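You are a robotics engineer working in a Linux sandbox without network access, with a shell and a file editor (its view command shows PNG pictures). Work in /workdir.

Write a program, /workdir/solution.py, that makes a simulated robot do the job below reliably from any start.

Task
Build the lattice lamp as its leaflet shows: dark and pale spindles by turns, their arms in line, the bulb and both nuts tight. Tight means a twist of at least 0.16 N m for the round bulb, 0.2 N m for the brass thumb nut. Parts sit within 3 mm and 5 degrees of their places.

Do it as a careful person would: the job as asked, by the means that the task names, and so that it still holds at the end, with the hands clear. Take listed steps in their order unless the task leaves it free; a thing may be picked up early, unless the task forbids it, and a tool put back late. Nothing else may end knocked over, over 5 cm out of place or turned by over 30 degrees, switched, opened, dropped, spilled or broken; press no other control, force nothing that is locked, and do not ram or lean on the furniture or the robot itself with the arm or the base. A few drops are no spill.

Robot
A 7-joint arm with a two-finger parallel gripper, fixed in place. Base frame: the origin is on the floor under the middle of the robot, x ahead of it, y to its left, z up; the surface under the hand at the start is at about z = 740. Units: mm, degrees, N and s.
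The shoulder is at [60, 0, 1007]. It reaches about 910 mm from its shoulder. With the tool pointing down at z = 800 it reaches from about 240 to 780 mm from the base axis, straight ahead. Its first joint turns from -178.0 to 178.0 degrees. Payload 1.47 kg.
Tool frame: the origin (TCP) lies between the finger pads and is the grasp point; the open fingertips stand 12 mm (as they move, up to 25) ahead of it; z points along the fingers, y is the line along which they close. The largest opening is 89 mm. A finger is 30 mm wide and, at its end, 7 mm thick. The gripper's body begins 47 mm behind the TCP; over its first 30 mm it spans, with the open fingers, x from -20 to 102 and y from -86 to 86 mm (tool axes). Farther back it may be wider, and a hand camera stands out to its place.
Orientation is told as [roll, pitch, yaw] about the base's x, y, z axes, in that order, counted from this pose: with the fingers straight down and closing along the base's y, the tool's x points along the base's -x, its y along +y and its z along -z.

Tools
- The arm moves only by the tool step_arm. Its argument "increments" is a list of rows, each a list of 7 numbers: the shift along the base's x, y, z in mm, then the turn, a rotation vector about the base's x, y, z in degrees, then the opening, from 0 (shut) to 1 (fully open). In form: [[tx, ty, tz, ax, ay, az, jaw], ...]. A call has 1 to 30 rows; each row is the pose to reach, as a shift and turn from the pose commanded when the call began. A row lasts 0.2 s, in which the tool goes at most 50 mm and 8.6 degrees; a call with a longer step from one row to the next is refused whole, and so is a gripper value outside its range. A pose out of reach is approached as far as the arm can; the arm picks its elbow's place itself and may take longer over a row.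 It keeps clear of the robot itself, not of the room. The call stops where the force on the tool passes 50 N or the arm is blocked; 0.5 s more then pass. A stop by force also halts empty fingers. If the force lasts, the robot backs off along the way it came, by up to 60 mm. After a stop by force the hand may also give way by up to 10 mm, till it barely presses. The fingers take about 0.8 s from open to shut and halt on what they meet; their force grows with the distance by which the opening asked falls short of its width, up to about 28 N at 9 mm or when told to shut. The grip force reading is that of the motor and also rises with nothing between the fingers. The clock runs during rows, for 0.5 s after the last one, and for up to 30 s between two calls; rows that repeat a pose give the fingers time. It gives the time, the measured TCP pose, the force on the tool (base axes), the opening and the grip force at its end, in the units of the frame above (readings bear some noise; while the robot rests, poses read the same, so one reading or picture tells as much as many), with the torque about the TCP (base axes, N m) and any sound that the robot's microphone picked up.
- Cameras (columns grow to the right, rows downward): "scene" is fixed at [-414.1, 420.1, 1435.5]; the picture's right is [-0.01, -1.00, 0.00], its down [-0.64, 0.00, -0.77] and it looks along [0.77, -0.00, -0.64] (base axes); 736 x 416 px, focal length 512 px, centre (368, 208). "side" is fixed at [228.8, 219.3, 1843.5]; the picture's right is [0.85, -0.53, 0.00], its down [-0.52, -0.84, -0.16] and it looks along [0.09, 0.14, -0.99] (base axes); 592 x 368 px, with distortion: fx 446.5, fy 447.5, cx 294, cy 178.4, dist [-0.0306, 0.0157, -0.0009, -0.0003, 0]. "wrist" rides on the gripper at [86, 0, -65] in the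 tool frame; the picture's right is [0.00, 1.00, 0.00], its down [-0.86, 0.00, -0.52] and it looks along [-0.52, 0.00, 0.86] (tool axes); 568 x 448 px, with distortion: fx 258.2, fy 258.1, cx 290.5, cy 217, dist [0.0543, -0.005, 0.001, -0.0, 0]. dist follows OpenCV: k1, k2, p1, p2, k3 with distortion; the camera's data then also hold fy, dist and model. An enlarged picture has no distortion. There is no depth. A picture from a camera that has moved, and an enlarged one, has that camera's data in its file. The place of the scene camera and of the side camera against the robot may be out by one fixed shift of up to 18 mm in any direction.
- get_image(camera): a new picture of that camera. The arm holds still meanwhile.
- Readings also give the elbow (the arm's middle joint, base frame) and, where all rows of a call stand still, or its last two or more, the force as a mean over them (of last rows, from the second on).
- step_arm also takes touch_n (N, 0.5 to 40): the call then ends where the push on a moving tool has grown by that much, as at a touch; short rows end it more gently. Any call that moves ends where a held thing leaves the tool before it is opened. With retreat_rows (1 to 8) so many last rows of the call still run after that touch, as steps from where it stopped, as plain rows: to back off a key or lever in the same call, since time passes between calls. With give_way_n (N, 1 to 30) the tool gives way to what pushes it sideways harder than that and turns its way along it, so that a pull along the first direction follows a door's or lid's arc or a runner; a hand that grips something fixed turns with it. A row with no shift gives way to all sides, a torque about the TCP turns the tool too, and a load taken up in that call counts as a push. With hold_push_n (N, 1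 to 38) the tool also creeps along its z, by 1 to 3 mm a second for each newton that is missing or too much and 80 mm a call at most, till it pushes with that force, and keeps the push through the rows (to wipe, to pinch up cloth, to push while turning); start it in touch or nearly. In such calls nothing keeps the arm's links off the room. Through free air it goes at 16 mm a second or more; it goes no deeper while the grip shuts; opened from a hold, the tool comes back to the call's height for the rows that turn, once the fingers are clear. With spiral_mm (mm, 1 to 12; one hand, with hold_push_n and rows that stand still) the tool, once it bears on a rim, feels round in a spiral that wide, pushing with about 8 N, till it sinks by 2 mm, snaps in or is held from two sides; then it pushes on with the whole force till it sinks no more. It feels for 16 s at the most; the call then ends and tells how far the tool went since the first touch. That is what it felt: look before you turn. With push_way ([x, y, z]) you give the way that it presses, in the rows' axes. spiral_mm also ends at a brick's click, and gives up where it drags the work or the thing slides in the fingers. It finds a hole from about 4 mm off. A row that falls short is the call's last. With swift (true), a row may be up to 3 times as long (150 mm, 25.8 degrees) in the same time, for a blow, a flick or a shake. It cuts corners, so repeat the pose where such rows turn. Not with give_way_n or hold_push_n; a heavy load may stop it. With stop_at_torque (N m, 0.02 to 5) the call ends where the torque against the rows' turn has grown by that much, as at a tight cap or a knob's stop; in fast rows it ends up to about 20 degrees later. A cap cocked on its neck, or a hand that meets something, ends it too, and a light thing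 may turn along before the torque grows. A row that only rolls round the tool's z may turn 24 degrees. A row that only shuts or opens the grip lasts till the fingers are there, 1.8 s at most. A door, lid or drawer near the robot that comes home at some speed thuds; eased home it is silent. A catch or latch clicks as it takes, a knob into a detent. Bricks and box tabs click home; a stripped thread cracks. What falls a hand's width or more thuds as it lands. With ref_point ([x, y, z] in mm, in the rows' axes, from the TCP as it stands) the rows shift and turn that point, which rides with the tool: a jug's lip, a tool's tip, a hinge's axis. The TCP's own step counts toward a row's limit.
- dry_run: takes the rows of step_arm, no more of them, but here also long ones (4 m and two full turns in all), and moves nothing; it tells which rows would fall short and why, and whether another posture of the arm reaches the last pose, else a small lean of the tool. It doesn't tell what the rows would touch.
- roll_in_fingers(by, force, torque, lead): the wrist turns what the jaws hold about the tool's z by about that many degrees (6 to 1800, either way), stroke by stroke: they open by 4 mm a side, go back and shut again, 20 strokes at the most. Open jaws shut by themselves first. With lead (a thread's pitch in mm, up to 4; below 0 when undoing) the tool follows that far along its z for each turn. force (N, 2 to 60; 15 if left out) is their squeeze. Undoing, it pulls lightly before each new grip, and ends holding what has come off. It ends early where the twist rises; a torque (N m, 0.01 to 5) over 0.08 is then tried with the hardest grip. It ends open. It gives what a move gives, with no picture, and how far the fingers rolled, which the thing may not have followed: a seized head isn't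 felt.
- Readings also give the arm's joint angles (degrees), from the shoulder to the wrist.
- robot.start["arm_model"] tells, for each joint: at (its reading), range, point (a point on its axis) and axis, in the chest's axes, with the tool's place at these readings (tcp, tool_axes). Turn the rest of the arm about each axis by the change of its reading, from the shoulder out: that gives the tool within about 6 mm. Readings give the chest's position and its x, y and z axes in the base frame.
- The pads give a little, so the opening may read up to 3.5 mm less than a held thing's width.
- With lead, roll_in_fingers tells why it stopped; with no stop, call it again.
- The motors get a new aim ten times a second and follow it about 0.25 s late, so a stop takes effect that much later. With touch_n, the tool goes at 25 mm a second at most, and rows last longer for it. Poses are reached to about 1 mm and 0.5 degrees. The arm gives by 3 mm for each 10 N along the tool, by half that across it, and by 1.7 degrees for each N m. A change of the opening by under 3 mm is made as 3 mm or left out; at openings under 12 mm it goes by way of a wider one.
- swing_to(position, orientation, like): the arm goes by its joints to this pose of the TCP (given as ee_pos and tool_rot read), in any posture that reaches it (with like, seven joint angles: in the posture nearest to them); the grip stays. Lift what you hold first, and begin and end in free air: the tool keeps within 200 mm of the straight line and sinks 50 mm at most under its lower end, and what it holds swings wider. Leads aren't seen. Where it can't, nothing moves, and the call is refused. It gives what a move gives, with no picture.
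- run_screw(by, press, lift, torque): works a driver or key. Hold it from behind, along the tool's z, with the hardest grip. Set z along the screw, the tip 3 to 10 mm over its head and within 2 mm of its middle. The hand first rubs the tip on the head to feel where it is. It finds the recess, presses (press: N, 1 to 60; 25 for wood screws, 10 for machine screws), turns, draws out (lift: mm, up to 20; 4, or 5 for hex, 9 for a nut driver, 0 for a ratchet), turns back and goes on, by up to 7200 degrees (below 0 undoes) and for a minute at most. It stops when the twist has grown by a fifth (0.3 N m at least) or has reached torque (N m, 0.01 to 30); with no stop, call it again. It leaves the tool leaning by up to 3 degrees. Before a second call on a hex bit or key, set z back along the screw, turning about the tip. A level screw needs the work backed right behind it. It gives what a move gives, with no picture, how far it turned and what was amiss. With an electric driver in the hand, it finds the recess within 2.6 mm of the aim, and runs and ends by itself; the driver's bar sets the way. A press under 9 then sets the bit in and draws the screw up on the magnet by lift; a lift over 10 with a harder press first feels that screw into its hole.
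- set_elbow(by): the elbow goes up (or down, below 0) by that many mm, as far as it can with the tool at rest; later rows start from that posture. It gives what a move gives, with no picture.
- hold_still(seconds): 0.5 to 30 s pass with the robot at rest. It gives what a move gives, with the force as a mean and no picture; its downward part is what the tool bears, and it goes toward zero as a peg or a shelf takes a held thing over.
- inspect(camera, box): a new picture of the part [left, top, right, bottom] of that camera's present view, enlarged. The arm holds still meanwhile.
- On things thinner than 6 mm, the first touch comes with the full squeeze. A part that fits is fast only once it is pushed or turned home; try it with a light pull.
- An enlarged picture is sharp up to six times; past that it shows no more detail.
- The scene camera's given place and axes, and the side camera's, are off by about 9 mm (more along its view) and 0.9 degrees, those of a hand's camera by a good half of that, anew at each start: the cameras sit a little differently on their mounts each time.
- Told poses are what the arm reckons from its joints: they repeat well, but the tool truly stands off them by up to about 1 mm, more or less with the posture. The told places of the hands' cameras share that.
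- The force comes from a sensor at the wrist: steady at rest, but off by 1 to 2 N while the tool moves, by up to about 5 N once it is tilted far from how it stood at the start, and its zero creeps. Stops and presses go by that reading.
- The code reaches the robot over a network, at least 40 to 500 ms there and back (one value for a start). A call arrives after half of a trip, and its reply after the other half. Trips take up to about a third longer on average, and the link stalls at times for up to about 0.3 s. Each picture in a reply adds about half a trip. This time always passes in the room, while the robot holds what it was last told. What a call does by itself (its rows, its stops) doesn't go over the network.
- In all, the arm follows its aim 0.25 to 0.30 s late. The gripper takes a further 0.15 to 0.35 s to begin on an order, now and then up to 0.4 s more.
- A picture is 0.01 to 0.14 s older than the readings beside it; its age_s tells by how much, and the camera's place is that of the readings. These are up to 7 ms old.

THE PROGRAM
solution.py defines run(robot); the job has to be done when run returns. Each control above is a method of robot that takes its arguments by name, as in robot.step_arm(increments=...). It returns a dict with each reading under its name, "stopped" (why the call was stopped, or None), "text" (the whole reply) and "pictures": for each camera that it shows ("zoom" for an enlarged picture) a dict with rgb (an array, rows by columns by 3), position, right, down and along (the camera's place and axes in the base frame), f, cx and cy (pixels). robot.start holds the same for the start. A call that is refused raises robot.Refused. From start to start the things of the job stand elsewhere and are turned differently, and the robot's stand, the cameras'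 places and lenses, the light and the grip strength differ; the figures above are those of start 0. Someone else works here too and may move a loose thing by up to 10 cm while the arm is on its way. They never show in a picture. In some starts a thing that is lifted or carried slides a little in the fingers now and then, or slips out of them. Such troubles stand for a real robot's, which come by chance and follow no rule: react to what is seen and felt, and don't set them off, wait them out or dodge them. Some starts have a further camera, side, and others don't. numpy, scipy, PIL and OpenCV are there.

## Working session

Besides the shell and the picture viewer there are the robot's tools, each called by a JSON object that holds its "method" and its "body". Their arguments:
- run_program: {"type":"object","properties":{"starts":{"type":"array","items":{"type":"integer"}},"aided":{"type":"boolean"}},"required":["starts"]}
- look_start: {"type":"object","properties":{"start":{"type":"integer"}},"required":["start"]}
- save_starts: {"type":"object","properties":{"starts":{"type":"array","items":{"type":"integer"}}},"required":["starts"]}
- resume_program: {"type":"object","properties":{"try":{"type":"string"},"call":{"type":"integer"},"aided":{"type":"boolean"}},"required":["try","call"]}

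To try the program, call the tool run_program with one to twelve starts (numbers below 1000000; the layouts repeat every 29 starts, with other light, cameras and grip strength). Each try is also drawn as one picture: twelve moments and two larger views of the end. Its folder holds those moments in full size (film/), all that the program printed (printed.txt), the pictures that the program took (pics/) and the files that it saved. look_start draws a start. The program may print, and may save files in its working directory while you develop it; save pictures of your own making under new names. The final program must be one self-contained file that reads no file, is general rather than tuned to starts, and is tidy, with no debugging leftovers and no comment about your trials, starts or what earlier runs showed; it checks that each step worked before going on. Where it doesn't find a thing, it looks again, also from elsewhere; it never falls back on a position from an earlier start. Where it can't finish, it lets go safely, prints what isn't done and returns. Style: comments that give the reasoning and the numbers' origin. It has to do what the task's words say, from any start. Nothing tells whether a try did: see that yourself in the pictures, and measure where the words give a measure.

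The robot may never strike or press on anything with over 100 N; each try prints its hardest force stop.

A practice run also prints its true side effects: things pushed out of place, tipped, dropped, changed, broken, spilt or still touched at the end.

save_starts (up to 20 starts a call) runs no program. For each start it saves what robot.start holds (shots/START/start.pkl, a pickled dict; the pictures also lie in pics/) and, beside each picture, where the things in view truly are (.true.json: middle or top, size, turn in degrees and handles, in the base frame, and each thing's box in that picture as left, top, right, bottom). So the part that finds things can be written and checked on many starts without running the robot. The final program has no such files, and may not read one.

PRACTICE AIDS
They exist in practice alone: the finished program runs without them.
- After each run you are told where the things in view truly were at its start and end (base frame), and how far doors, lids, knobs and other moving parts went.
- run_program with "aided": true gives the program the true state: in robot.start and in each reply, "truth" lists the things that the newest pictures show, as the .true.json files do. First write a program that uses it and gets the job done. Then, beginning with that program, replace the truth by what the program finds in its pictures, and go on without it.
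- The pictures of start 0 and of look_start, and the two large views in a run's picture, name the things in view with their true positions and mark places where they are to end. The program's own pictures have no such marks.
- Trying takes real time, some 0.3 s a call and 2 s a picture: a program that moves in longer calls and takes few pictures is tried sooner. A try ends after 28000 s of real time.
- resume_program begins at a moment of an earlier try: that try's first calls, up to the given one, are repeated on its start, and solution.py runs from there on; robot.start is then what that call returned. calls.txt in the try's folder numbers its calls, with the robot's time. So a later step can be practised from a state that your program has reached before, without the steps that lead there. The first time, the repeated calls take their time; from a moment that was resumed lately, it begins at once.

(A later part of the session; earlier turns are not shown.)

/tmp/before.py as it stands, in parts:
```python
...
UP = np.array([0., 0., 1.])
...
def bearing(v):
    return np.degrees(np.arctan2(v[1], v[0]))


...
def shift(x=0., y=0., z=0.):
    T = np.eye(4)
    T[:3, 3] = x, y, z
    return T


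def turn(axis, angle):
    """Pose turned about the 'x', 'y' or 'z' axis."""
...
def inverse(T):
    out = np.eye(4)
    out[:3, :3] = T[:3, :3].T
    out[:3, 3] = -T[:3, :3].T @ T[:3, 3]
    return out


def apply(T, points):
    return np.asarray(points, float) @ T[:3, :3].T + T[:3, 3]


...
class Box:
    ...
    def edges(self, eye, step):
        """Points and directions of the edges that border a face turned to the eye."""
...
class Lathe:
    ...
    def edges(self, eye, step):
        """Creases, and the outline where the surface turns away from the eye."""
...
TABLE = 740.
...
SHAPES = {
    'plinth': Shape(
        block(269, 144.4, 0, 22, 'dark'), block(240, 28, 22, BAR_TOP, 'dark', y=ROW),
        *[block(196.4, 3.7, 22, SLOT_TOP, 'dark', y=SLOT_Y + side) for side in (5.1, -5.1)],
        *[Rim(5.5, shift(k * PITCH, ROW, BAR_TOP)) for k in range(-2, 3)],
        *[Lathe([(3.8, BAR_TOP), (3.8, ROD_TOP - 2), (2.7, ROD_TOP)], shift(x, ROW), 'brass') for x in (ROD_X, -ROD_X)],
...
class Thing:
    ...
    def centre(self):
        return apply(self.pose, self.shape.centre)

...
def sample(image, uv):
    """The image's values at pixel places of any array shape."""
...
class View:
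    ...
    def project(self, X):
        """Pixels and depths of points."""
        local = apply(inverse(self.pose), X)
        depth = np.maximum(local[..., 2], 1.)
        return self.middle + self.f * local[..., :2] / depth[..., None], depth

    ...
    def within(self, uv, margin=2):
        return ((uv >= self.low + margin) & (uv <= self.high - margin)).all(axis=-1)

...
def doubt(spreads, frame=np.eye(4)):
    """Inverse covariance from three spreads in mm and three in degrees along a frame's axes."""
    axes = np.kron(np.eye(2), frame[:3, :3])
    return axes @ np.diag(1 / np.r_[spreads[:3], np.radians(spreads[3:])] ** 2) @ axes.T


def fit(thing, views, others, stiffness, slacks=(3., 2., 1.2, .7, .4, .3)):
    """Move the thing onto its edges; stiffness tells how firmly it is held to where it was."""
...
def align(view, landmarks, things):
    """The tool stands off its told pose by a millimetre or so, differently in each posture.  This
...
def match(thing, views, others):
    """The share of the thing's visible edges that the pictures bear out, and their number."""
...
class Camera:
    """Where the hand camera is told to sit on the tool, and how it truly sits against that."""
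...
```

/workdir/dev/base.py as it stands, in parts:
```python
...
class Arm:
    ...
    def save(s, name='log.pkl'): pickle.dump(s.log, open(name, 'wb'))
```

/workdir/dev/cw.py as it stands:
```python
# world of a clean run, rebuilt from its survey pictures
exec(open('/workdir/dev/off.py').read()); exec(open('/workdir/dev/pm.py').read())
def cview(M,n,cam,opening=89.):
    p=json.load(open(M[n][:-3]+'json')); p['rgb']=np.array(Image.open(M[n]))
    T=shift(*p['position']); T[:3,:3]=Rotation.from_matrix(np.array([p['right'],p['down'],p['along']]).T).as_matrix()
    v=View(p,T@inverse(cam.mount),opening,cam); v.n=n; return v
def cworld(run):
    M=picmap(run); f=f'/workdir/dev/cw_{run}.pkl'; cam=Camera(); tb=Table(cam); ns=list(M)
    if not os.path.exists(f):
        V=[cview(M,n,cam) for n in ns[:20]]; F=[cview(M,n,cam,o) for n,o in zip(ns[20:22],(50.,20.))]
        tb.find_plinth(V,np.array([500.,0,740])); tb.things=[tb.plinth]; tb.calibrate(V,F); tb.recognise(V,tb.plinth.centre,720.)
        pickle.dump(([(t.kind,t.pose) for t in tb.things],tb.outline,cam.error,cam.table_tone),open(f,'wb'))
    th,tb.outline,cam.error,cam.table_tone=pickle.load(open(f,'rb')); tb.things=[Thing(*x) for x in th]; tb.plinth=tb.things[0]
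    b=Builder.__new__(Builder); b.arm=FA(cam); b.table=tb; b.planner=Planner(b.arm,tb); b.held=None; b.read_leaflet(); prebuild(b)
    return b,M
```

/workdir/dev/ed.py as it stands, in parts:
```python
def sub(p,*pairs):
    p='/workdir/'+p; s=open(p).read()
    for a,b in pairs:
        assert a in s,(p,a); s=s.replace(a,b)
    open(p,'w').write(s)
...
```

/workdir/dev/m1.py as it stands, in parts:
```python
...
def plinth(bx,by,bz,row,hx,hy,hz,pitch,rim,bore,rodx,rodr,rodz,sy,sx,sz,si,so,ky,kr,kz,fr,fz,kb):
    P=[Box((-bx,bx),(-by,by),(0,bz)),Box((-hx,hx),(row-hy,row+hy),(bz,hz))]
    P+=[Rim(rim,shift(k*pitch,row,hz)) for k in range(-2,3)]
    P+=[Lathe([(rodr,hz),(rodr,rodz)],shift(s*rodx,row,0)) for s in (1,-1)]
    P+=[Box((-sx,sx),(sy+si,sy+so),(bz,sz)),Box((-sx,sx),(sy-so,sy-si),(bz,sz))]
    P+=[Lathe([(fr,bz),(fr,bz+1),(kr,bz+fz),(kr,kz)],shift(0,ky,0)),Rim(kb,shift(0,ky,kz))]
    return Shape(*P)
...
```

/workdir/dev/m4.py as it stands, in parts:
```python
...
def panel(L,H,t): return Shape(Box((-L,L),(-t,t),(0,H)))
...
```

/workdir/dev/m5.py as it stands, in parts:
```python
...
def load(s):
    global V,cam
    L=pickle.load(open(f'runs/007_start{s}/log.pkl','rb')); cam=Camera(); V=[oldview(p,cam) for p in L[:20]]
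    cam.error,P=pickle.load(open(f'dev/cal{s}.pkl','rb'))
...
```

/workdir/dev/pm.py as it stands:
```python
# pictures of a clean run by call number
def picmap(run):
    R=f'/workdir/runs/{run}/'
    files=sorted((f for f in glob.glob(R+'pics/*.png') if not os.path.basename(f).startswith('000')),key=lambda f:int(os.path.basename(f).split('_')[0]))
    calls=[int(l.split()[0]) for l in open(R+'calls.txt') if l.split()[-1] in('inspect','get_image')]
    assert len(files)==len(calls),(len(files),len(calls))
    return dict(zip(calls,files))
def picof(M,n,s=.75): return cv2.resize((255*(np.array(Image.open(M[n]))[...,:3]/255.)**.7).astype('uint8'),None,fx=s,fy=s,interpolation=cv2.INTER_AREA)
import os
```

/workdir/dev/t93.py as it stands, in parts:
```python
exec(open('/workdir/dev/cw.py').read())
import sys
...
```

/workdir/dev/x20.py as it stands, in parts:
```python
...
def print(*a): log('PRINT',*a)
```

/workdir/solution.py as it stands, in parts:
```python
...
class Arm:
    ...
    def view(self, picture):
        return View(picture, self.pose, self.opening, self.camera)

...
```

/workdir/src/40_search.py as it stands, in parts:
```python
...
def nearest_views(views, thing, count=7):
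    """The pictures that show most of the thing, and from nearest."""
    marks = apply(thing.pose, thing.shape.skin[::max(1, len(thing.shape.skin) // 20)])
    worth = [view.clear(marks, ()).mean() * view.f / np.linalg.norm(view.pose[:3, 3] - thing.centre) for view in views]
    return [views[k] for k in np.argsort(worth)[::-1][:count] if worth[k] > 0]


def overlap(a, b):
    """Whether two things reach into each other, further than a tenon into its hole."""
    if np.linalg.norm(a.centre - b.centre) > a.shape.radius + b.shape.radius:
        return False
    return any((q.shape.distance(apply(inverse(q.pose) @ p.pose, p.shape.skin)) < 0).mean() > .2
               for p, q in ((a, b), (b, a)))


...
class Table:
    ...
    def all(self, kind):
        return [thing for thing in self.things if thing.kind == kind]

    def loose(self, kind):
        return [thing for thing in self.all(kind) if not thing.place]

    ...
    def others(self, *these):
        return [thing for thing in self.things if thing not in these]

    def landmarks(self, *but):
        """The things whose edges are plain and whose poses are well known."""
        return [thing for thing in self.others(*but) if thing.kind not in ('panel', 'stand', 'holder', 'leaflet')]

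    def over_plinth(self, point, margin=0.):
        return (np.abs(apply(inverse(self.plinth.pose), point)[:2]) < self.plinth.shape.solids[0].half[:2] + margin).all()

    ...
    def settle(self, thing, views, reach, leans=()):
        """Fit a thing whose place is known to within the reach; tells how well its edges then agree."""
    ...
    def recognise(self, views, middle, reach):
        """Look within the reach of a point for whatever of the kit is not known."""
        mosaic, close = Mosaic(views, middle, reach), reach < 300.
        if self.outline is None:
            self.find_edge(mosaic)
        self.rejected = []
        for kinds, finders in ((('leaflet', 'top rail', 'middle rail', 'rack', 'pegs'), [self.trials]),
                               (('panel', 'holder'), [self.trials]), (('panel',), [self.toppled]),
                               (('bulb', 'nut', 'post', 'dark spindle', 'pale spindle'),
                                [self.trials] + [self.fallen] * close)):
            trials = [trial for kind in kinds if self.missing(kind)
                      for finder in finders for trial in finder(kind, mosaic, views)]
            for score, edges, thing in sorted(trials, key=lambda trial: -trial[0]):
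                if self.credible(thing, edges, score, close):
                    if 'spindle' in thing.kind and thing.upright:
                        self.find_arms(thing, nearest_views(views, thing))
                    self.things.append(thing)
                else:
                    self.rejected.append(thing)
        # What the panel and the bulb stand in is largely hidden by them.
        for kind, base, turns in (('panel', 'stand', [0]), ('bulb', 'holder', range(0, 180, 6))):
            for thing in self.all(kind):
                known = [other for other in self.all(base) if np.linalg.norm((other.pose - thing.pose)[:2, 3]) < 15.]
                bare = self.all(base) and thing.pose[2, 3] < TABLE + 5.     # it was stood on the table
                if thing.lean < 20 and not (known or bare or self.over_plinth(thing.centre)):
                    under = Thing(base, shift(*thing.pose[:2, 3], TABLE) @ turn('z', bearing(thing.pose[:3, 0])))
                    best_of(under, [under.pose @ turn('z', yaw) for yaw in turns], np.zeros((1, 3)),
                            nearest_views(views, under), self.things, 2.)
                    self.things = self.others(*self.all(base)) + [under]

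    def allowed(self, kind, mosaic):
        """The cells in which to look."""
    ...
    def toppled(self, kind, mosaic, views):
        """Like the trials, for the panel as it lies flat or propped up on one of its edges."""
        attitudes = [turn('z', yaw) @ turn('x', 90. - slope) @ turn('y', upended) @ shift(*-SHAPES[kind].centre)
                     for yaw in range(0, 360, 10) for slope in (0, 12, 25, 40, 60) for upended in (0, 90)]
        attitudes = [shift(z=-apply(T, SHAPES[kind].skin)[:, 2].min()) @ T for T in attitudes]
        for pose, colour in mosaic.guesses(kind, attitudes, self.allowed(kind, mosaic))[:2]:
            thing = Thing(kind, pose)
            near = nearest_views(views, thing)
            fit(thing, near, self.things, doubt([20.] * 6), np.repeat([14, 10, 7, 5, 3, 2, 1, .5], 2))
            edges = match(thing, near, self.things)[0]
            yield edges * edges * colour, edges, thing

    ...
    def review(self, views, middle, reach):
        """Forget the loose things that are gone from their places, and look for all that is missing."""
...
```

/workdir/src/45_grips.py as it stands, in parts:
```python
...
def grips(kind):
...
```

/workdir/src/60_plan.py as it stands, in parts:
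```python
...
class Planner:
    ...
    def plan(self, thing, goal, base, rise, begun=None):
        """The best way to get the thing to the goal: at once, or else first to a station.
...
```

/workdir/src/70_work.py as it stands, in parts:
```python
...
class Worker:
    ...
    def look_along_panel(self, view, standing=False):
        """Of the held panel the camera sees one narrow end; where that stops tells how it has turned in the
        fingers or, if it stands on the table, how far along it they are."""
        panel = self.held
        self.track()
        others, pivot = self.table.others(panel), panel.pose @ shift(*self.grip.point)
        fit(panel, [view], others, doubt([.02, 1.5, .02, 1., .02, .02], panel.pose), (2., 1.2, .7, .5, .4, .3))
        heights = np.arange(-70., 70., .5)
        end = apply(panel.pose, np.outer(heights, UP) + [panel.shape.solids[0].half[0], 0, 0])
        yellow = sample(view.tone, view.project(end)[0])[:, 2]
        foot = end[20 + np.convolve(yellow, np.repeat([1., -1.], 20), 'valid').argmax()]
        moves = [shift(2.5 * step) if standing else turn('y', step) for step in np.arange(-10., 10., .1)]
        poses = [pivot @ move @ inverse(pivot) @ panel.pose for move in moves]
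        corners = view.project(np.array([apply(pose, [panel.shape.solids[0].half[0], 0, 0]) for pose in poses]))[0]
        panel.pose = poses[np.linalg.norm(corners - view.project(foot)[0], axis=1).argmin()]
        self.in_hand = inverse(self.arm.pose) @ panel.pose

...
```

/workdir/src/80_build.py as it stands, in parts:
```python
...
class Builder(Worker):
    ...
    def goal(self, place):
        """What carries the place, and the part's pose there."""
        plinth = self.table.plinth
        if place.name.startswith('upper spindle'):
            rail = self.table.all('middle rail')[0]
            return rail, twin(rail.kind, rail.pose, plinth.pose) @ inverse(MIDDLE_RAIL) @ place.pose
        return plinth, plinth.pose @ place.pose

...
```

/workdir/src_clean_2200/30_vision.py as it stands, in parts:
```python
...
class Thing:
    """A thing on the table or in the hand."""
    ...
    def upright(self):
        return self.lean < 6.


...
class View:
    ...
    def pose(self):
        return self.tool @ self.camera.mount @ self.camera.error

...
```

View /workdir/v/m.png

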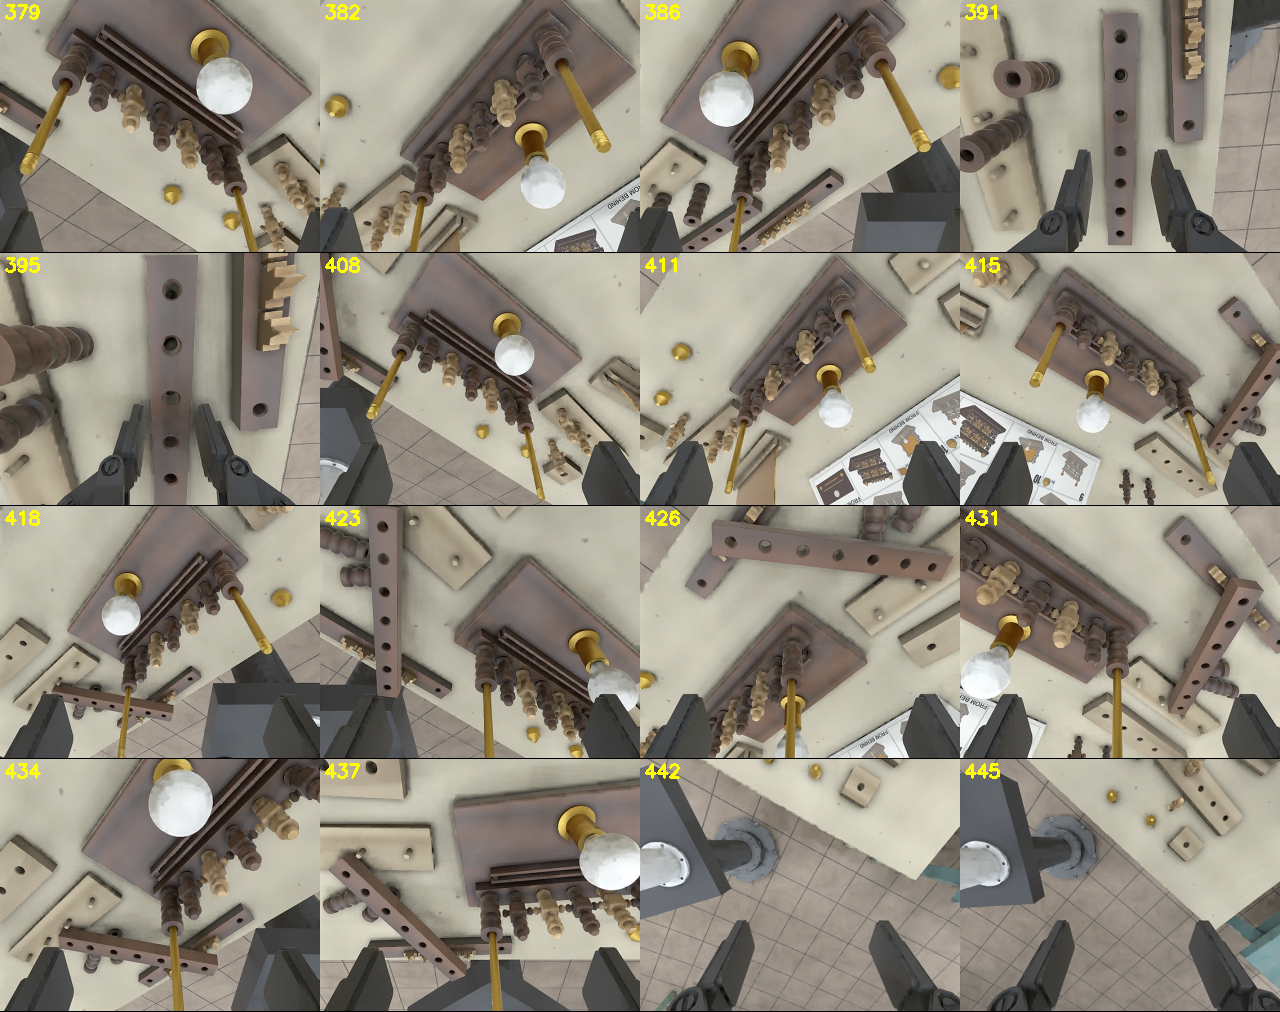

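```bash
cd /workdir && python3 - <<'E'
exec(open('dev/ed.py').read())
sub('src/40_search.py',
("""        \"\"\"Like the trials, for the panel as it lies flat or propped up on one of its edges.\"\"\"
        attitudes = [turn('z', yaw) @ turn('x', 90. - slope) @ turn('y', upended) @ shift(*-SHAPES[kind].centre)
                     for yaw in range(0, 360, 10) for slope in (0, 12, 25, 40, 60) for upended in (0, 90)]
        attitudes = [shift(z=-apply(T, SHAPES[kind].skin)[:, 2].min()) @ T for T in attitudes]
""","""        \"\"\"Like the trials, for a panel that lies flat or propped up on an edge, or a rail that lies across other parts.\"\"\"
        if kind == 'panel':
            leans = [(turn('x', 90. - slope) @ turn('y', upended), 0.) for slope in (0, 12, 25, 40, 60) for upended in (0, 90)]
        else:
            leans = [(turn('y', slope), rise) for slope, rise in ((0, 22.), (5, 0.), (6, 14.), (12, 0.), (20, 0.))]
        attitudes = [(turn('z', yaw) @ lean @ shift(*-SHAPES[kind].centre), rise)
                     for yaw in range(0, 360, 10 if kind == 'panel' else 5) for lean, rise in leans]
        attitudes = [shift(z=rise - apply(T, SHAPES[kind].skin)[:, 2].min()) @ T for T, rise in attitudes]
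"""),
("""        for pose, colour in mosaic.guesses(kind, attitudes, self.allowed(kind, mosaic))[:2]:
            thing = Thing(kind, pose)
            near""","""        guesses = [(Thing(kind, pose), colour) for pose, colour in mosaic.guesses(kind, attitudes, self.allowed(kind, mosaic))]
        if kind != 'panel':     # the plinth and the other rail have a rail's colour
            guesses = [guess for guess in guesses if not self.over_plinth(guess[0].centre)
                       and not any(overlap(guess[0], other) for other in self.things)]
        for thing, colour in guesses[:3]:
            near"""),
("(('panel',), [self.toppled]),","(('panel', 'top rail', 'middle rail'), [self.toppled]),"))
sub('src/30_vision.py',("""        return self.lean < 6.
""","""        propped = 'rail' in self.kind and 4. < self.pose[2, 3] - TABLE < 60.       # it lies across other parts
        return self.lean < 6. and not propped
"""))
E
bash build.sh; cat /tmp/cw122.log /tmp/cw125.log; ls dev/cw_*; cat dev/off.py | head -50
```

```text
dev/cw_045_start110.pkl
dev/cw_046_start113.pkl
dev/cw_050_start121.pkl
dev/cw_052_start122.pkl
dev/cw_052_start125.pkl
exec(open('/workdir/dev/dv.py').read())
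class FA(Arm):
    def __init__(s,cam): s.shoulder=np.array([60,0,1007.]); s.joints=np.zeros(7); s.pose=hand_pose((400,100,1080),90); s.camera=cam; s.opening=40.
def world(s):
    cam=Camera(); th,ol,cam.error,cam.table_tone=pickle.load(open(f'/workdir/dev/world{s}.pkl','rb'))
    tb=Table(cam); tb.things=[Thing(*x) for x in th]; tb.plinth=tb.things[0]; tb.outline=ol
    b=Builder.__new__(Builder); b.arm=FA(cam); b.table=tb; b.planner=Planner(b.arm,tb); b.held=None; b.read_leaflet(); return b
def prebuild(b,upto='panel'):
    for p in b.places:
        if p.name==upto: return p
        L=b.table.loose(p.kind)
        if not L: L=[Thing(p.kind,np.eye(4))]; b.table.things+=L
        L[0].pose=b.goal(p)[1]; L[0].place=p.name
def ckworld(run,n):
    d=pickle.load(open(glob.glob(f'/workdir/runs/*{run}')[-1]+f'/ck/{n}.pkl','rb')); cam=Camera(); cam.error=d['error']; cam.mount=d['mount']
    tb=Table(cam); tb.outline=d['outline']
    for k,T,p in d['things']: t=Thing(k,T); t.place=p; tb.things.append(t)
    tb.plinth=tb.things[0]
    b=Builder.__new__(Builder); b.arm=FA(cam); b.table=tb; b.planner=Planner(b.arm,tb); b.held=None; b.read_leaflet(); return b
```

```bash
cd /workdir && cat > dev/t94.py <<'E'
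exec(open('/workdir/dev/cw.py').read())
import time
b,M=cworld('052_start122'); tb=b.table; cam=tb.camera
th,_,_,_=pickle.load(open('/workdir/dev/cw_052_start122.pkl','rb'))
def fresh():
    tb.things=[Thing(*x) for x in th]; tb.plinth=tb.things[0]; tb.refuted=[]
    for p in b.places:
        if p.name=='middle rail': return p
        L=tb.loose(p.kind)
        want={'lower left post':(90,620),'lower right post':(547,456)}.get(p.name)
        if want: L=sorted(L,key=lambda t:np.linalg.norm(t.centre[:2]-want))
        L[0].pose=b.goal(p)[1]; L[0].place=p.name
for name,ns,spot,reach in (('close',[408,411,415,418,423,426,431,434,437],np.array([300,400,760.]),140.),('sweep',[n for n in M if 442<=n<=500],None,620.)):
    place=fresh(); tb.things=tb.others(*tb.all('middle rail'))
    V=[cview(M,n,cam) for n in ns]
    for v in V: align(v,tb.landmarks(),tb.things) if name=='close' else None
    t=time.time(); tb.review(V,tb.plinth.centre if spot is None else spot,reach)
    print(name,round(time.time()-t),'s',[(x.kind,np.round(x.centre),round(x.lean),round(bearing(x.pose[:3,0])),round(match(x,nearest_views(V,x),tb.others(x))[0],2)) for x in tb.things if not x.place and x.kind in('middle rail','top rail','post')])
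    print('  rejected',[(x.kind,np.round(x.centre),round(x.lean)) for x in tb.rejected if 'rail' in x.kind])
    for r in tb.all('middle rail'):
        print('  settle',round(tb.settle(r,V,5.),2),np.round(r.centre),round(r.lean,1))
        try:
            pl=b.plan(place,[r]); print('  plan',round(pl.cost,1),pl.grip and (pl.grip.point,pl.grip.rough),pl.final)
        except Hitch as h: print('  hitch',h)
E
cat > dev/t95.py <<'E'
exec(open('/workdir/dev/cw.py').read())
b,M=cworld('052_start125'); cam=b.table.camera; g=grips('panel')[0]
for n in [800,841,844,877,933]:
    st=n not in(800,933); v=cview(M,n,cam,7.*st); pose=v.tool@inverse(shift(z=-5.*st)@g.tool); panel=Thing('panel',pose)
    fit(panel,[v],[],doubt([.02,1.5,.02,1.,.02,.02],panel.pose),(2.,1.2,.7,.5,.4,.3))
    heights=np.arange(-70.,70.,.5); end=apply(panel.pose,np.outer(heights,UP)+[90.,0,0])
    band=sample(v.tone,v.project(end+np.arange(-14.,14.1,.7)[:,None,None]*panel.pose[:3,1])[0])[...,2]
    ridge=(band[8:-8]-np.maximum(band[:-16],band[16:])).max(axis=0); mm=band[8:-8].max(axis=0)-np.median(band,axis=0); line=band[20]-np.median(band,axis=0)
    f=lambda y:heights[20+np.convolve(y,np.repeat([1.,-1.],20),'valid').argmax()]
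    print(n,'old',f(band[20]),'line',f(line),'ridge',f(ridge),'mm',f(mm),'sum2',f(ridge+mm),'sum3',f(ridge+mm+line),'row',np.round(v.project(end[[140]])[0]))
    if n==800: print(np.round(band[20][::8],2)); print(np.round(ridge[::8],2))
E
(python3 dev/t95.py > /tmp/t95.log 2>&1 &); time python3 dev/t94.py; cat /tmp/t95.log
```

```text
close 25 s [('top rail', array([182., 356., 758.]), 0, 138, np.float64(0.41)), ('post', array([230., 535., 783.]), 0, 0, np.float64(0.12)), ('post', array([167., 520., 752.]), 90, -75, np.float64(0.61))]
  rejected [('middle rail', array([190., 432., 750.]), 0), ('middle rail', array([206., 499., 750.]), 0), ('middle rail', array([281., 468., 750.]), 0), ('middle rail', array([255., 538., 762.]), 0), ('middle rail', array([214., 440., 778.]), 6), ('middle rail', array([311., 486., 774.]), 33)]
sweep 38 s [('top rail', array([182., 356., 758.]), 0, 138, np.float64(0.57)), ('middle rail', array([213., 440., 778.]), 6, 81, np.float64(0.79)), ('post', array([167., 520., 752.]), 90, 67, np.float64(0.69)), ('post', array([184., 497., 752.]), 84, 76, np.float64(0.36))]
  rejected [('middle rail', array([ 900., -105.,  750.]), 0), ('middle rail', array([216., 445., 750.]), 0), ('middle rail', array([281., 465., 750.]), 0), ('middle rail', array([ 55., 897., 750.]), 0), ('middle rail', array([ 880., -115.,  760.]), 26), ('middle rail', array([588., 833., 794.]), 21)]
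  settle 0.79 [213. 440. 778.] 5.8
  plan 1.1 ((15, 0, np.float64(7.141104721640332)), False) True
800 old 30.5 line 30.0 ridge 28.5 mm 30.0 sum2 29.5 sum3 29.5 row [[294.  33.]]
[0.05 0.04 0.05 0.07 0.1  0.11 0.12 0.18 0.19 0.21 0.26 0.22 0.18 0.19 0.19 0.15 0.21 0.19 0.2  0.23 0.25 0.26 0.27 0.26 0.25 0.3  0.36 0.35 0.3  0.29 0.33 0.35 0.38
 0.41 0.33]
[0.01 0.01 0.02 0.02 0.03 0.07 0.08 0.09 0.1  0.1  0.14 0.1  0.04 0.07 0.07 0.04 0.1  0.09 0.1  0.13 0.18 0.21 0.2  0.17 0.17 0.24 0.29 0.29 0.26 0.25 0.31 0.32 0.36
 0.39 0.31]
841 old 60.0 line 60.0 ridge -5.0 mm -5.5 sum2 -5.5 sum3 -5.5 row [[292.  39.]]
844 old 54.0 line 41.5 ridge 21.5 mm 21.5 sum2 21.5 sum3 22.0 row [[294.  40.]]
877 old -12.5 line -13.0 ridge 60.0 mm 60.0 sum2 60.0 sum3 60.0 row [[298.  40.]]
933 old -60.0 line -60.0 ridge -60.0 mm 57.0 sum2 -4.5 sum3 19.5 row [[293.  35.]]
real	1m10.528s
user	1m10.886s
sys	0m0.316s
```

```bash
cd /workdir && cat > dev/t96.py <<'E'
exec(open('/workdir/dev/cw.py').read())
g=grips('panel')[0]
L=[('046_start112',1364,14),('046_start114',825,-13),('046_start115',895,6),('046_start116',802,-13),('050_start117',883,15),('050_start118',785,21),('050_start119',784,-2),('050_start120',794,0),('051_start22',261,-12),('051_start9',372,14),('052_start123',871,-8),('052_start124',823,-28),('052_start126',786,-11),('052_start125',800,-2)]
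heights=np.arange(-70.,70.,.5); H=heights[20:-19]
for run,n,h0 in L:
    M=picmap(run); cam=Camera()
    if run.endswith('125'): cam.error=pickle.load(open('/workdir/dev/cw_052_start125.pkl','rb'))[2]
    v=cview(M,n,cam,0.); panel=Thing('panel',v.tool@inverse(g.tool))
    if run.endswith('125'): fit(panel,[v],[],doubt([.02,1.5,.02,1.,.02,.02],panel.pose),(2.,1.2,.7,.5,.4,.3))
    else: fit(panel,[v],[],doubt([.02,3.,.02,1.5,.02,.02],panel.pose),(4.,3.,2.,1.2,.7,.5,.4,.3))
    end=apply(panel.pose,np.outer(heights,UP)+[90.,0,0])
    tone=sample(v.tone,v.project(end+np.arange(-14.,14.1,.7)[:,None,None]*panel.pose[:3,1])[0]); out=[]
    for w in (0,.05,.1,.15,.25):
        band=tone[...,2]+w*tone[...,0]
        ok=v.within(v.project(end)[0])
        y=ok*((band[8:-8]-np.maximum(band[:-16],band[16:])).max(axis=0)+band[8:-8].max(axis=0)-np.median(band,axis=0))
        c=np.convolve(y,np.repeat([1.,-1.],20),'valid')/20; near=np.abs(H-h0)<8
        cp=c/(1+((H-h0)/45)**2); far=np.abs(H-h0)>13
        out.append(f'{H[c.argmax()]-h0:5.1f}/{H[cp.argmax()]-h0:5.1f} x{c[near].max()/max(c[far].max(),1e-3):3.1f}')
    print(run[9:].rjust(3),' | '.join(out))
E
python3 dev/t96.py
```

```text
112   1.0/  1.0 x2.3 |  -1.5/ -1.5 x2.7 |  -1.5/ -1.5 x2.7 |  -1.5/ -1.5 x2.4 |  -1.5/ -1.5 x2.0
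114   0.0/  0.0 x3.6 |   0.0/  0.0 x3.2 |   0.5/  0.5 x2.7 |   1.5/  1.5 x2.4 |   3.5/  3.5 x2.1
115   0.5/  0.5 x2.4 |   3.0/  3.0 x3.0 |   4.5/  4.5 x2.8 |   5.5/  5.5 x2.2 |   6.5/  6.5 x1.6
116  -0.5/ -0.5 x1.8 |  -5.5/ -5.5 x2.3 |  -5.0/ -5.0 x2.7 |  -4.0/ -4.0 x2.8 |  -3.5/ -3.0 x2.1
117   0.0/  0.0 x1.8 |   0.5/  0.5 x2.1 |   1.0/  1.0 x1.9 |   2.0/  2.0 x1.7 | -70.5/  9.0 x0.8
118   0.5/  0.5 x2.9 |   1.0/  1.0 x2.5 |   1.5/  1.5 x2.0 |   2.0/  2.0 x1.7 |   3.5/  3.5 x1.1
119  -2.0/ -2.0 x1.0 |  11.0/ 11.0 x0.8 |  11.5/ 11.0 x0.8 |  11.0/ 11.0 x0.7 |  -9.5/ -9.5 x0.9
120   0.0/  0.0 x3.1 |   0.5/  0.5 x3.5 |   0.0/  0.0 x3.4 |   0.0/  0.0 x3.1 |   1.5/  1.5 x3.0
 22  -2.0/ -2.0 x1.4 |  -0.5/ -0.5 x2.6 |   2.5/  2.5 x2.2 |   4.0/  3.5 x1.9 |   4.5/  4.0 x1.6
  9 -74.0/  0.5 x1.0 |  -0.5/ -0.5 x2.6 |  -0.5/ -0.5 x3.1 |  -0.5/ -0.5 x2.4 |   0.0/  0.0 x1.7
123   0.5/  0.5 x3.5 |   2.0/  1.5 x1.9 |   3.5/  3.0 x1.7 |   3.0/  3.0 x1.9 |   4.0/  3.5 x1.7
124  -2.0/ -2.0 x1.4 |   0.5/  0.5 x1.1 |   2.5/  2.5 x1.7 |   4.5/  4.5 x1.8 |   5.0/  5.0 x1.9
126  -0.5/ -0.5 x4.6 |   0.0/  0.0 x4.2 |   1.0/  1.0 x3.4 |   3.0/  3.0 x2.4 | -19.0/-19.0 x0.8
125  31.5/ 10.0 x0.7 |  31.5/ 31.0 x0.5 |  32.5/ -3.5 x0.7 |  33.0/ -3.0 x0.8 |  48.5/ -2.0 x0.7
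```

```bash
cd /workdir && python3 - <<'E'
exec(open('dev/ed.py').read())
sub('src/70_work.py',
("""        yellow = sample(view.tone, view.project(end)[0])[:, 2]
        foot = end[20 + np.convolve(yellow, np.repeat([1., -1.], 20), 'valid').argmax()]
""","""        # The end is a thin strip, more yellow than what lies beside it, whatever the colour of the ground.
        beside = np.arange(-14., 14.1, .7)[:, None, None] * panel.pose[:3, 1]
        yellow = sample(view.tone, view.project(end + beside)[0])[..., 2]
        strip = (yellow[8:-8] - np.maximum(yellow[:-16], yellow[16:])).max(axis=0)
        strip += yellow[8:-8].max(axis=0) - np.median(yellow, axis=0)
        steps = np.convolve(strip * view.within(view.project(end)[0]), np.repeat([1., -1.], 20), 'valid')
        # Shadows make steps as well, so one far from the expected foot has to be the stronger.
        foot = end[20 + (steps / (1. + (heights[20:-19] / 45.) ** 2)).argmax()]
"""))
E
bash build.sh; awk 'length>130' solution.py | head; sed -n '/def toppled/,/def fallen/p' src/40_search.py
cat > dev/t97.py <<'E'
exec(open('/workdir/dev/cw.py').read())
b,M=cworld('052_start125'); cam=b.table.camera; g=grips('panel')[0]
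for n,st in ((800,False),(841,True)):
    v=cview(M,n,cam,7.*st); pose=v.tool@inverse(shift(z=-5.*st)@g.tool)
    b.held=Thing('panel',pose); b.grip=g; b.arm.pose=v.tool; b.in_hand=inverse(v.tool)@pose
    b.look_along_panel(v,st); print(n,'foot corner moved by',np.round(apply(inverse(pose)@b.held.pose,[90,0,0])-[90,0,0],1))
E
python3 dev/t97.py; cp solution.py clean_2320.py; cp -r src src_clean_2320
```

```text
    def toppled(self, kind, mosaic, views):
        """Like the trials, for a panel that lies flat or propped up on an edge, or a rail that lies across other parts."""
        if kind == 'panel':
            leans = [(turn('x', 90. - slope) @ turn('y', upended), 0.) for slope in (0, 12, 25, 40, 60) for upended in (0, 90)]
        else:
            leans = [(turn('y', slope), rise) for slope, rise in ((0, 22.), (5, 0.), (6, 14.), (12, 0.), (20, 0.))]
        attitudes = [(turn('z', yaw) @ lean @ shift(*-SHAPES[kind].centre), rise)
                     for yaw in range(0, 360, 10 if kind == 'panel' else 5) for lean, rise in leans]
        attitudes = [shift(z=rise - apply(T, SHAPES[kind].skin)[:, 2].min()) @ T for T, rise in attitudes]
        guesses = [(Thing(kind, pose), colour) for pose, colour in mosaic.guesses(kind, attitudes, self.allowed(kind, mosaic))]
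        if kind != 'panel':     # the plinth and the other rail have a rail's colour
            guesses = [guess for guess in guesses if not self.over_plinth(guess[0].centre)
                       and not any(overlap(guess[0], other) for other in self.things)]
        for thing, colour in guesses[:3]:
            near = nearest_views(views, thing)
            fit(thing, near, self.things, doubt([20.] * 6), np.repeat([14, 10, 7, 5, 3, 2, 1, .5], 2))
            edges = match(thing, near, self.things)[0]
            yield edges * edges * colour, edges, thing

    def fallen(self, kind, mosaic, views):
800 foot corner moved by [-2.5  0.2 -0.3]
841 foot corner moved by [ 2.  -0.5  0. ]
```

{"method": "run_program", "body": {"starts": [127,128,129,130,131,132]}}

```text
start 127: the program ran to its end; ended at 2070 s after 919 calls; force stops 0; side effects: none; picture: runs/053_start127/film.png
truly, at the start (base frame, mm): weighted lamp plinth middle [486.0, 285.0, 845.0], turned -49.0 degrees; dark spindle middle [311.0, 665.0, 780.0], turned 157.0 degrees; dark spindle middle [295.0, 575.0, 791.0], turned -45.0 degrees; dark spindle middle [418.0, 599.0, 780.0], turned -137.0 degrees; dark spindle middle [421.0, 544.0, 780.0], turned -69.0 degrees; dark spindle middle [486.0, 445.0, 780.0], turned 115.0 degrees; pale spindle middle [599.0, 107.0, 791.0], turned -39.0 degrees; pale spindle middle [636.0, 77.0, 791.0], turned -39.0 degrees; pale spindle middle [673.0, 46.0, 791.0], turned -39.0 degrees; pale spindle middle [710.0, 16.0, 791.0], turned -39.0 degrees; pale spindle middle [852.0, 1.0, 780.0], turned 134.0 degrees; bored post middle [318.0, 463.0, 771.0], turned -43.0 degrees; bored post middle [241.0, 688.0, 771.0], turned 177.0 degrees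; bored post middle [308.0, 152.0, 771.0], turned -4.0 degrees; bored post middle [239.0, 267.0, 771.0], turned 35.0 degrees; middle rail middle [220.0, 369.0, 750.0], turned -44.0 degrees
truly, at the end (base frame, mm): weighted lamp plinth middle [486.0, 285.0, 845.0], turned -49.0 degrees; dark spindle middle [430.0, 284.0, 895.0], turned 131.0 degrees; dark spindle middle [501.0, 203.0, 813.0], turned 131.0 degrees; dark spindle middle [477.0, 231.0, 895.0], turned -49.0 degrees; dark spindle middle [406.0, 312.0, 813.0], turned 131.0 degrees; dark spindle middle [454.0, 257.0, 813.0], turned 131.0 degrees; pale spindle middle [478.0, 230.0, 813.0], turned 131.0 degrees; pale spindle middle [501.0, 203.0, 895.0], turned -48.0 degrees; pale spindle middle [406.0, 312.0, 895.0], turned -49.0 degrees; pale spindle middle [430.0, 285.0, 813.0], turned 131.0 degrees; pale spindle middle [454.0, 258.0, 895.0], turned 131.0 degrees; bored post middle [386.0, 335.0, 813.0], turned -93.0 degrees; bored post middle [521.0, 180.0, 895.0], turned 176.0 degrees; bored post middle [522.0, 180.0, 813.0], turned -38.0 degrees; bored post middle [386.0, 335.0, 895.0], turned 32.0 degrees; middle rail middle [454.0, 258.0, 854.0], turned -49.0 degrees
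top rail: the part is not where it was
the lamp is built

start 128: the program ran to its end; ended at 1929 s after 840 calls; force stops 0; side effects: none; picture: runs/053_start128/film.png
truly, at the start (base frame, mm): weighted lamp plinth middle [488.0, -106.0, 845.0], turned -90.0 degrees; dark spindle middle [499.0, 350.0, 780.0], turned -175.0 degrees; dark spindle middle [555.0, 246.0, 791.0], turned -90.0 degrees; dark spindle middle [554.0, 198.0, 791.0], turned -90.0 degrees; dark spindle middle [623.0, 169.0, 780.0], turned 1.0 degrees; dark spindle middle [554.0, 102.0, 791.0], turned -90.0 degrees; pale spindle middle [472.0, -298.0, 791.0], turned -86.0 degrees; pale spindle middle [400.0, -360.0, 780.0], turned 55.0 degrees; pale spindle middle [478.0, -394.0, 791.0], turned -86.0 degrees; pale spindle middle [481.0, -442.0, 791.0], turned -86.0 degrees; pale spindle middle [487.0, -568.0, 780.0], turned 174.0 degrees; bored post middle [287.0, 81.0, 771.0], turned 131.0 degrees; bored post middle [666.0, 280.0, 771.0], turned -149.0 degrees; bored post middle [510.0, 91.0, 765.0], turned -114.0 degrees; bored post middle [618.0, 17.0, 771.0], turned 51.0 degrees; middle rail middle [319.0, 299.0, 750.0], turned -92.0 degrees
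truly, at the end (base frame, mm): weighted lamp plinth middle [486.0, -104.0, 845.0], turned -90.0 degrees; dark spindle middle [443.0, -176.0, 813.0], turned -90.0 degrees; dark spindle middle [443.0, -105.0, 813.0], turned -90.0 degrees; dark spindle middle [443.0, -140.0, 895.0], turned -91.0 degrees; dark spindle middle [443.0, -33.0, 813.0], turned -90.0 degrees; dark spindle middle [443.0, -68.0, 895.0], turned -92.0 degrees; pale spindle middle [443.0, -104.0, 895.0], turned -91.0 degrees; pale spindle middle [443.0, -176.0, 895.0], turned 89.0 degrees; pale spindle middle [443.0, -140.0, 813.0], turned 90.0 degrees; pale spindle middle [443.0, -68.0, 813.0], turned 90.0 degrees; pale spindle middle [443.0, -32.0, 895.0], turned -90.0 degrees; bored post middle [443.0, -207.0, 813.0], turned 147.0 degrees; bored post middle [443.0, -1.0, 895.0], turned -152.0 degrees; bored post middle [443.0, -207.0, 895.0], turned -67.0 degrees; bored post middle [444.0, -1.0, 813.0], turned 51.0 degrees; middle rail middle [443.0, -104.0, 854.0], turned -90.0 degrees
the lamp is built

start 129: the program ran to its end; ended at 1929 s after 912 calls; force stops 0; side effects: none; picture: runs/053_start129/film.png
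truly, at the start (base frame, mm): weighted lamp plinth middle [438.0, 371.0, 845.0], turned -39.0 degrees; dark spindle middle [160.0, 749.0, 780.0], turned 104.0 degrees; dark spindle middle [240.0, 742.0, 780.0], turned 34.0 degrees; dark spindle middle [293.0, 682.0, 780.0], turned 111.0 degrees; dark spindle middle [334.0, 622.0, 780.0], turned 104.0 degrees; dark spindle middle [326.0, 544.0, 791.0], turned -45.0 degrees; pale spindle middle [511.0, 178.0, 791.0], turned -41.0 degrees; pale spindle middle [547.0, 147.0, 791.0], turned -41.0 degrees; pale spindle middle [583.0, 115.0, 791.0], turned -41.0 degrees; pale spindle middle [696.0, -23.0, 780.0], turned 126.0 degrees; pale spindle middle [760.0, 8.0, 780.0], turned -29.0 degrees; bored post middle [424.0, 547.0, 771.0], turned 122.0 degrees; bored post middle [215.0, 597.0, 767.0], turned 157.0 degrees; bored post middle [501.0, 487.0, 771.0], turned -63.0 degrees; bored post middle [235.0, 314.0, 771.0], turned -42.0 degrees; middle rail middle [22.0, 551.0, 750.0], turned -34.0 degrees
truly, at the end (base frame, mm): weighted lamp plinth middle [438.0, 371.0, 845.0], turned -39.0 degrees; dark spindle middle [439.0, 315.0, 895.0], turned -40.0 degrees; dark spindle middle [383.0, 361.0, 895.0], turned -40.0 degrees; dark spindle middle [355.0, 384.0, 813.0], turned 141.0 degrees; dark spindle middle [411.0, 338.0, 813.0], turned 140.0 degrees; dark spindle middle [466.0, 292.0, 813.0], turned 141.0 degrees; pale spindle middle [439.0, 315.0, 813.0], turned 140.0 degrees; pale spindle middle [355.0, 384.0, 895.0], turned -39.0 degrees; pale spindle middle [383.0, 361.0, 813.0], turned 141.0 degrees; pale spindle middle [466.0, 292.0, 895.0], turned 141.0 degrees; pale spindle middle [411.0, 338.0,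 895.0], turned -40.0 degrees; bored post middle [331.0, 403.0, 895.0], turned 128.0 degrees; bored post middle [490.0, 273.0, 813.0], turned -93.0 degrees; bored post middle [491.0, 273.0, 895.0], turned -69.0 degrees; bored post middle [331.0, 403.0, 813.0], turned -53.0 degrees; middle rail middle [411.0, 338.0, 854.0], turned -39.0 degrees
panel: the panel does not go in
the lamp is built

start 130: the program ran to its end; ended at 2022 s after 904 calls; force stops 0; side effects: none; picture: runs/053_start130/film.png
truly, at the start (base frame, mm): weighted lamp plinth middle [575.0, 287.0, 845.0], turned -38.0 degrees; dark spindle middle [252.0, 663.0, 780.0], turned 6.0 degrees; dark spindle middle [351.0, 696.0, 780.0], turned -144.0 degrees; dark spindle middle [445.0, 644.0, 780.0], turned 153.0 degrees; dark spindle middle [443.0, 509.0, 791.0], turned -46.0 degrees; dark spindle middle [510.0, 541.0, 780.0], turned 162.0 degrees; pale spindle middle [678.0, 99.0, 791.0], turned -36.0 degrees; pale spindle middle [717.0, 71.0, 791.0], turned -36.0 degrees; pale spindle middle [756.0, 43.0, 791.0], turned -36.0 degrees; pale spindle middle [794.0, 15.0, 791.0], turned -36.0 degrees; pale spindle middle [919.0, 1.0, 780.0], turned 162.0 degrees; bored post middle [308.0, 583.0, 764.0], turned -29.0 degrees; bored post middle [292.0, 412.0, 771.0], turned 31.0 degrees; bored post middle [466.0, 209.0, 771.0], turned -105.0 degrees; bored post middle [658.0, 385.0, 771.0], turned -109.0 degrees; middle rail middle [287.0, 278.0, 750.0], turned 135.0 degrees
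truly, at the end (base frame, mm): weighted lamp plinth middle [575.0, 287.0, 845.0], turned -38.0 degrees; dark spindle middle [549.0, 254.0, 813.0], turned -38.0 degrees; dark spindle middle [578.0, 232.0, 895.0], turned 142.0 degrees; dark spindle middle [521.0, 276.0, 895.0], turned 142.0 degrees; dark spindle middle [606.0, 209.0, 813.0], turned 142.0 degrees; dark spindle middle [493.0, 298.0, 813.0], turned -38.0 degrees; pale spindle middle [521.0, 276.0, 813.0], turned -38.0 degrees; pale spindle middle [578.0, 231.0, 813.0], turned 142.0 degrees; pale spindle middle [606.0, 210.0, 895.0], turned -38.0 degrees; pale spindle middle [493.0, 298.0, 895.0], turned 142.0 degrees; pale spindle middle [549.0, 254.0, 895.0], turned -38.0 degrees; bored post middle [630.0, 190.0, 895.0], turned 57.0 degrees; bored post middle [468.0, 317.0, 813.0], turned 13.0 degrees; bored post middle [630.0, 190.0, 813.0], turned -129.0 degrees; bored post middle [468.0, 317.0, 895.0], turned -101.0 degrees; middle rail middle [549.0, 254.0, 854.0], turned 142.0 degrees
upper right post: the part is not seen to sit right
the lamp is built

start 131: the program ran to its end; ended at 2739 s after 1271 calls; force stops 0; side effects: none; picture: runs/053_start131/film.png
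truly, at the start (base frame, mm): weighted lamp plinth middle [458.0, 319.0, 845.0], turned -42.0 degrees; dark spindle middle [309.0, 733.0, 780.0], turned -96.0 degrees; dark spindle middle [272.0, 664.0, 791.0], turned -45.0 degrees; dark spindle middle [375.0, 658.0, 780.0], turned 164.0 degrees; dark spindle middle [340.0, 597.0, 791.0], turned -45.0 degrees; dark spindle middle [501.0, 499.0, 780.0], turned 0.0 degrees; pale spindle middle [609.0, 203.0, 791.0], turned -49.0 degrees; pale spindle middle [572.0, 97.0, 780.0], turned 99.0 degrees; pale spindle middle [672.0, 130.0, 791.0], turned -49.0 degrees; pale spindle middle [703.0, 94.0, 791.0], turned -49.0 degrees; pale spindle middle [748.0, -28.0, 780.0], turned 66.0 degrees; bored post middle [302.0, 564.0, 763.0], turned 178.0 degrees; bored post middle [148.0, 605.0, 771.0], turned 56.0 degrees; bored post middle [149.0, 371.0, 771.0], turned -86.0 degrees; bored post middle [443.0, 639.0, 771.0], turned -70.0 degrees; middle rail middle [198.0, 453.0, 750.0], turned -45.0 degrees
truly, at the end (base frame, mm): weighted lamp plinth middle [458.0, 319.0, 845.0], turned -42.0 degrees; dark spindle middle [456.0, 264.0, 895.0], turned 139.0 degrees; dark spindle middle [429.0, 288.0, 813.0], turned -41.0 degrees; dark spindle middle [403.0, 312.0, 895.0], turned 137.0 degrees; dark spindle middle [483.0, 240.0, 813.0], turned 137.0 degrees; dark spindle middle [377.0, 337.0, 813.0], turned 138.0 degrees; pale spindle middle [403.0, 313.0, 813.0], turned 138.0 degrees; pale spindle middle [482.0, 239.0, 895.0], turned 137.0 degrees; pale spindle middle [376.0, 337.0, 895.0], turned -42.0 degrees; pale spindle middle [456.0, 264.0, 813.0], turned 138.0 degrees; pale spindle middle [430.0, 288.0, 895.0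], turned 140.0 degrees; bored post middle [506.0, 218.0, 895.0], turned 99.0 degrees; bored post middle [506.0, 219.0, 813.0], turned 28.0 degrees; bored post middle [353.0, 358.0, 813.0], turned -135.0 degrees; bored post middle [353.0, 357.0, 895.0], turned -83.0 degrees; middle rail middle [429.0, 288.0, 854.0], turned -42.0 degrees
upper left post: the part is not seen to sit right
upper right post: the part is not where it was
panel: the panel does not go in
panel: the panel does not go in
panel: the part slipped out
the lamp is built

start 132: the program ran to its end; ended at 2152 s after 910 calls; force stops 0; side effects: none; picture: runs/053_start132/film.png
truly, at the start (base frame, mm): weighted lamp plinth middle [504.0, -116.0, 845.0], turned -88.0 degrees; dark spindle middle [622.0, 359.0, 780.0], turned -163.0 degrees; dark spindle middle [655.0, 268.0, 780.0], turned 132.0 degrees; dark spindle middle [560.0, 202.0, 791.0], turned -100.0 degrees; dark spindle middle [657.0, 171.0, 780.0], turned -119.0 degrees; dark spindle middle [544.0, 107.0, 791.0], turned -100.0 degrees; pale spindle middle [468.0, -318.0, 791.0], turned -95.0 degrees; pale spindle middle [464.0, -366.0, 791.0], turned -95.0 degrees; pale spindle middle [460.0, -414.0, 791.0], turned -95.0 degrees; pale spindle middle [456.0, -461.0, 791.0], turned -95.0 degrees; pale spindle middle [452.0, -509.0, 791.0], turned -95.0 degrees; bored post middle [495.0, 382.0, 771.0], turned 89.0 degrees; bored post middle [393.0, 233.0, 751.0], turned 94.0 degrees; bored post middle [414.0, 293.0, 771.0], turned 105.0 degrees; bored post middle [613.0, -44.0, 771.0], turned -85.0 degrees; middle rail middle [304.0, 171.0, 750.0], turned -89.0 degrees
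truly, at the end (base frame, mm): weighted lamp plinth middle [504.0, -116.0, 845.0], turned -88.0 degrees; dark spindle middle [460.0, -81.0, 895.0], turned -88.0 degrees; dark spindle middle [465.0, -189.0, 813.0], turned -88.0 degrees; dark spindle middle [459.0, -45.0, 813.0], turned 92.0 degrees; dark spindle middle [463.0, -153.0, 895.0], turned -87.0 degrees; dark spindle middle [462.0, -117.0, 813.0], turned -88.0 degrees; pale spindle middle [462.0, -117.0, 895.0], turned -88.0 degrees; pale spindle middle [463.0, -153.0, 813.0], turned 92.0 degrees; pale spindle middle [459.0, -45.0, 895.0], turned -88.0 degrees; pale spindle middle [464.0, -189.0, 895.0], turned -88.0 degrees; pale spindle middle [461.0, -81.0, 813.0], turned 92.0 degrees; bored post middle [465.0, -221.0, 813.0], turned 67.0 degrees; bored post middle [465.0, -220.0, 895.0], turned 167.0 degrees; bored post middle [457.0, -15.0, 813.0], turned 88.0 degrees; bored post middle [457.0, -15.0, 895.0], turned -88.0 degrees; middle rail middle [462.0, -117.0, 854.0], turned -88.0 degrees
middle rail: stopped in row 10: the force on the tool changed by as much as was asked; the commanded pose now lies on the row's line, as far along as the tool got
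upper left post: the part is not seen to sit right
the lamp is built
```

```bash
cd /workdir && cmp solution.py clean_2320.py && echo same && python3 - <<'E'
from PIL import Image
ims=[Image.open(f'runs/053_start{s}/film.png').convert('RGB') for s in range(127,133)]
print(ims[0].size)
import glob
o=Image.new('RGB',(1280,3*362))
for k,s in enumerate(range(127,133)):
    f=sorted(glob.glob(f'runs/053_start{s}/film/*.png'))[-1]
    o.paste(Image.open(f).convert('RGB').resize((640,362)),(640*(k%2),362*(k//2)))
o.save('v/ends053.png')
E
```

```text
same
(1280, 1000)
```

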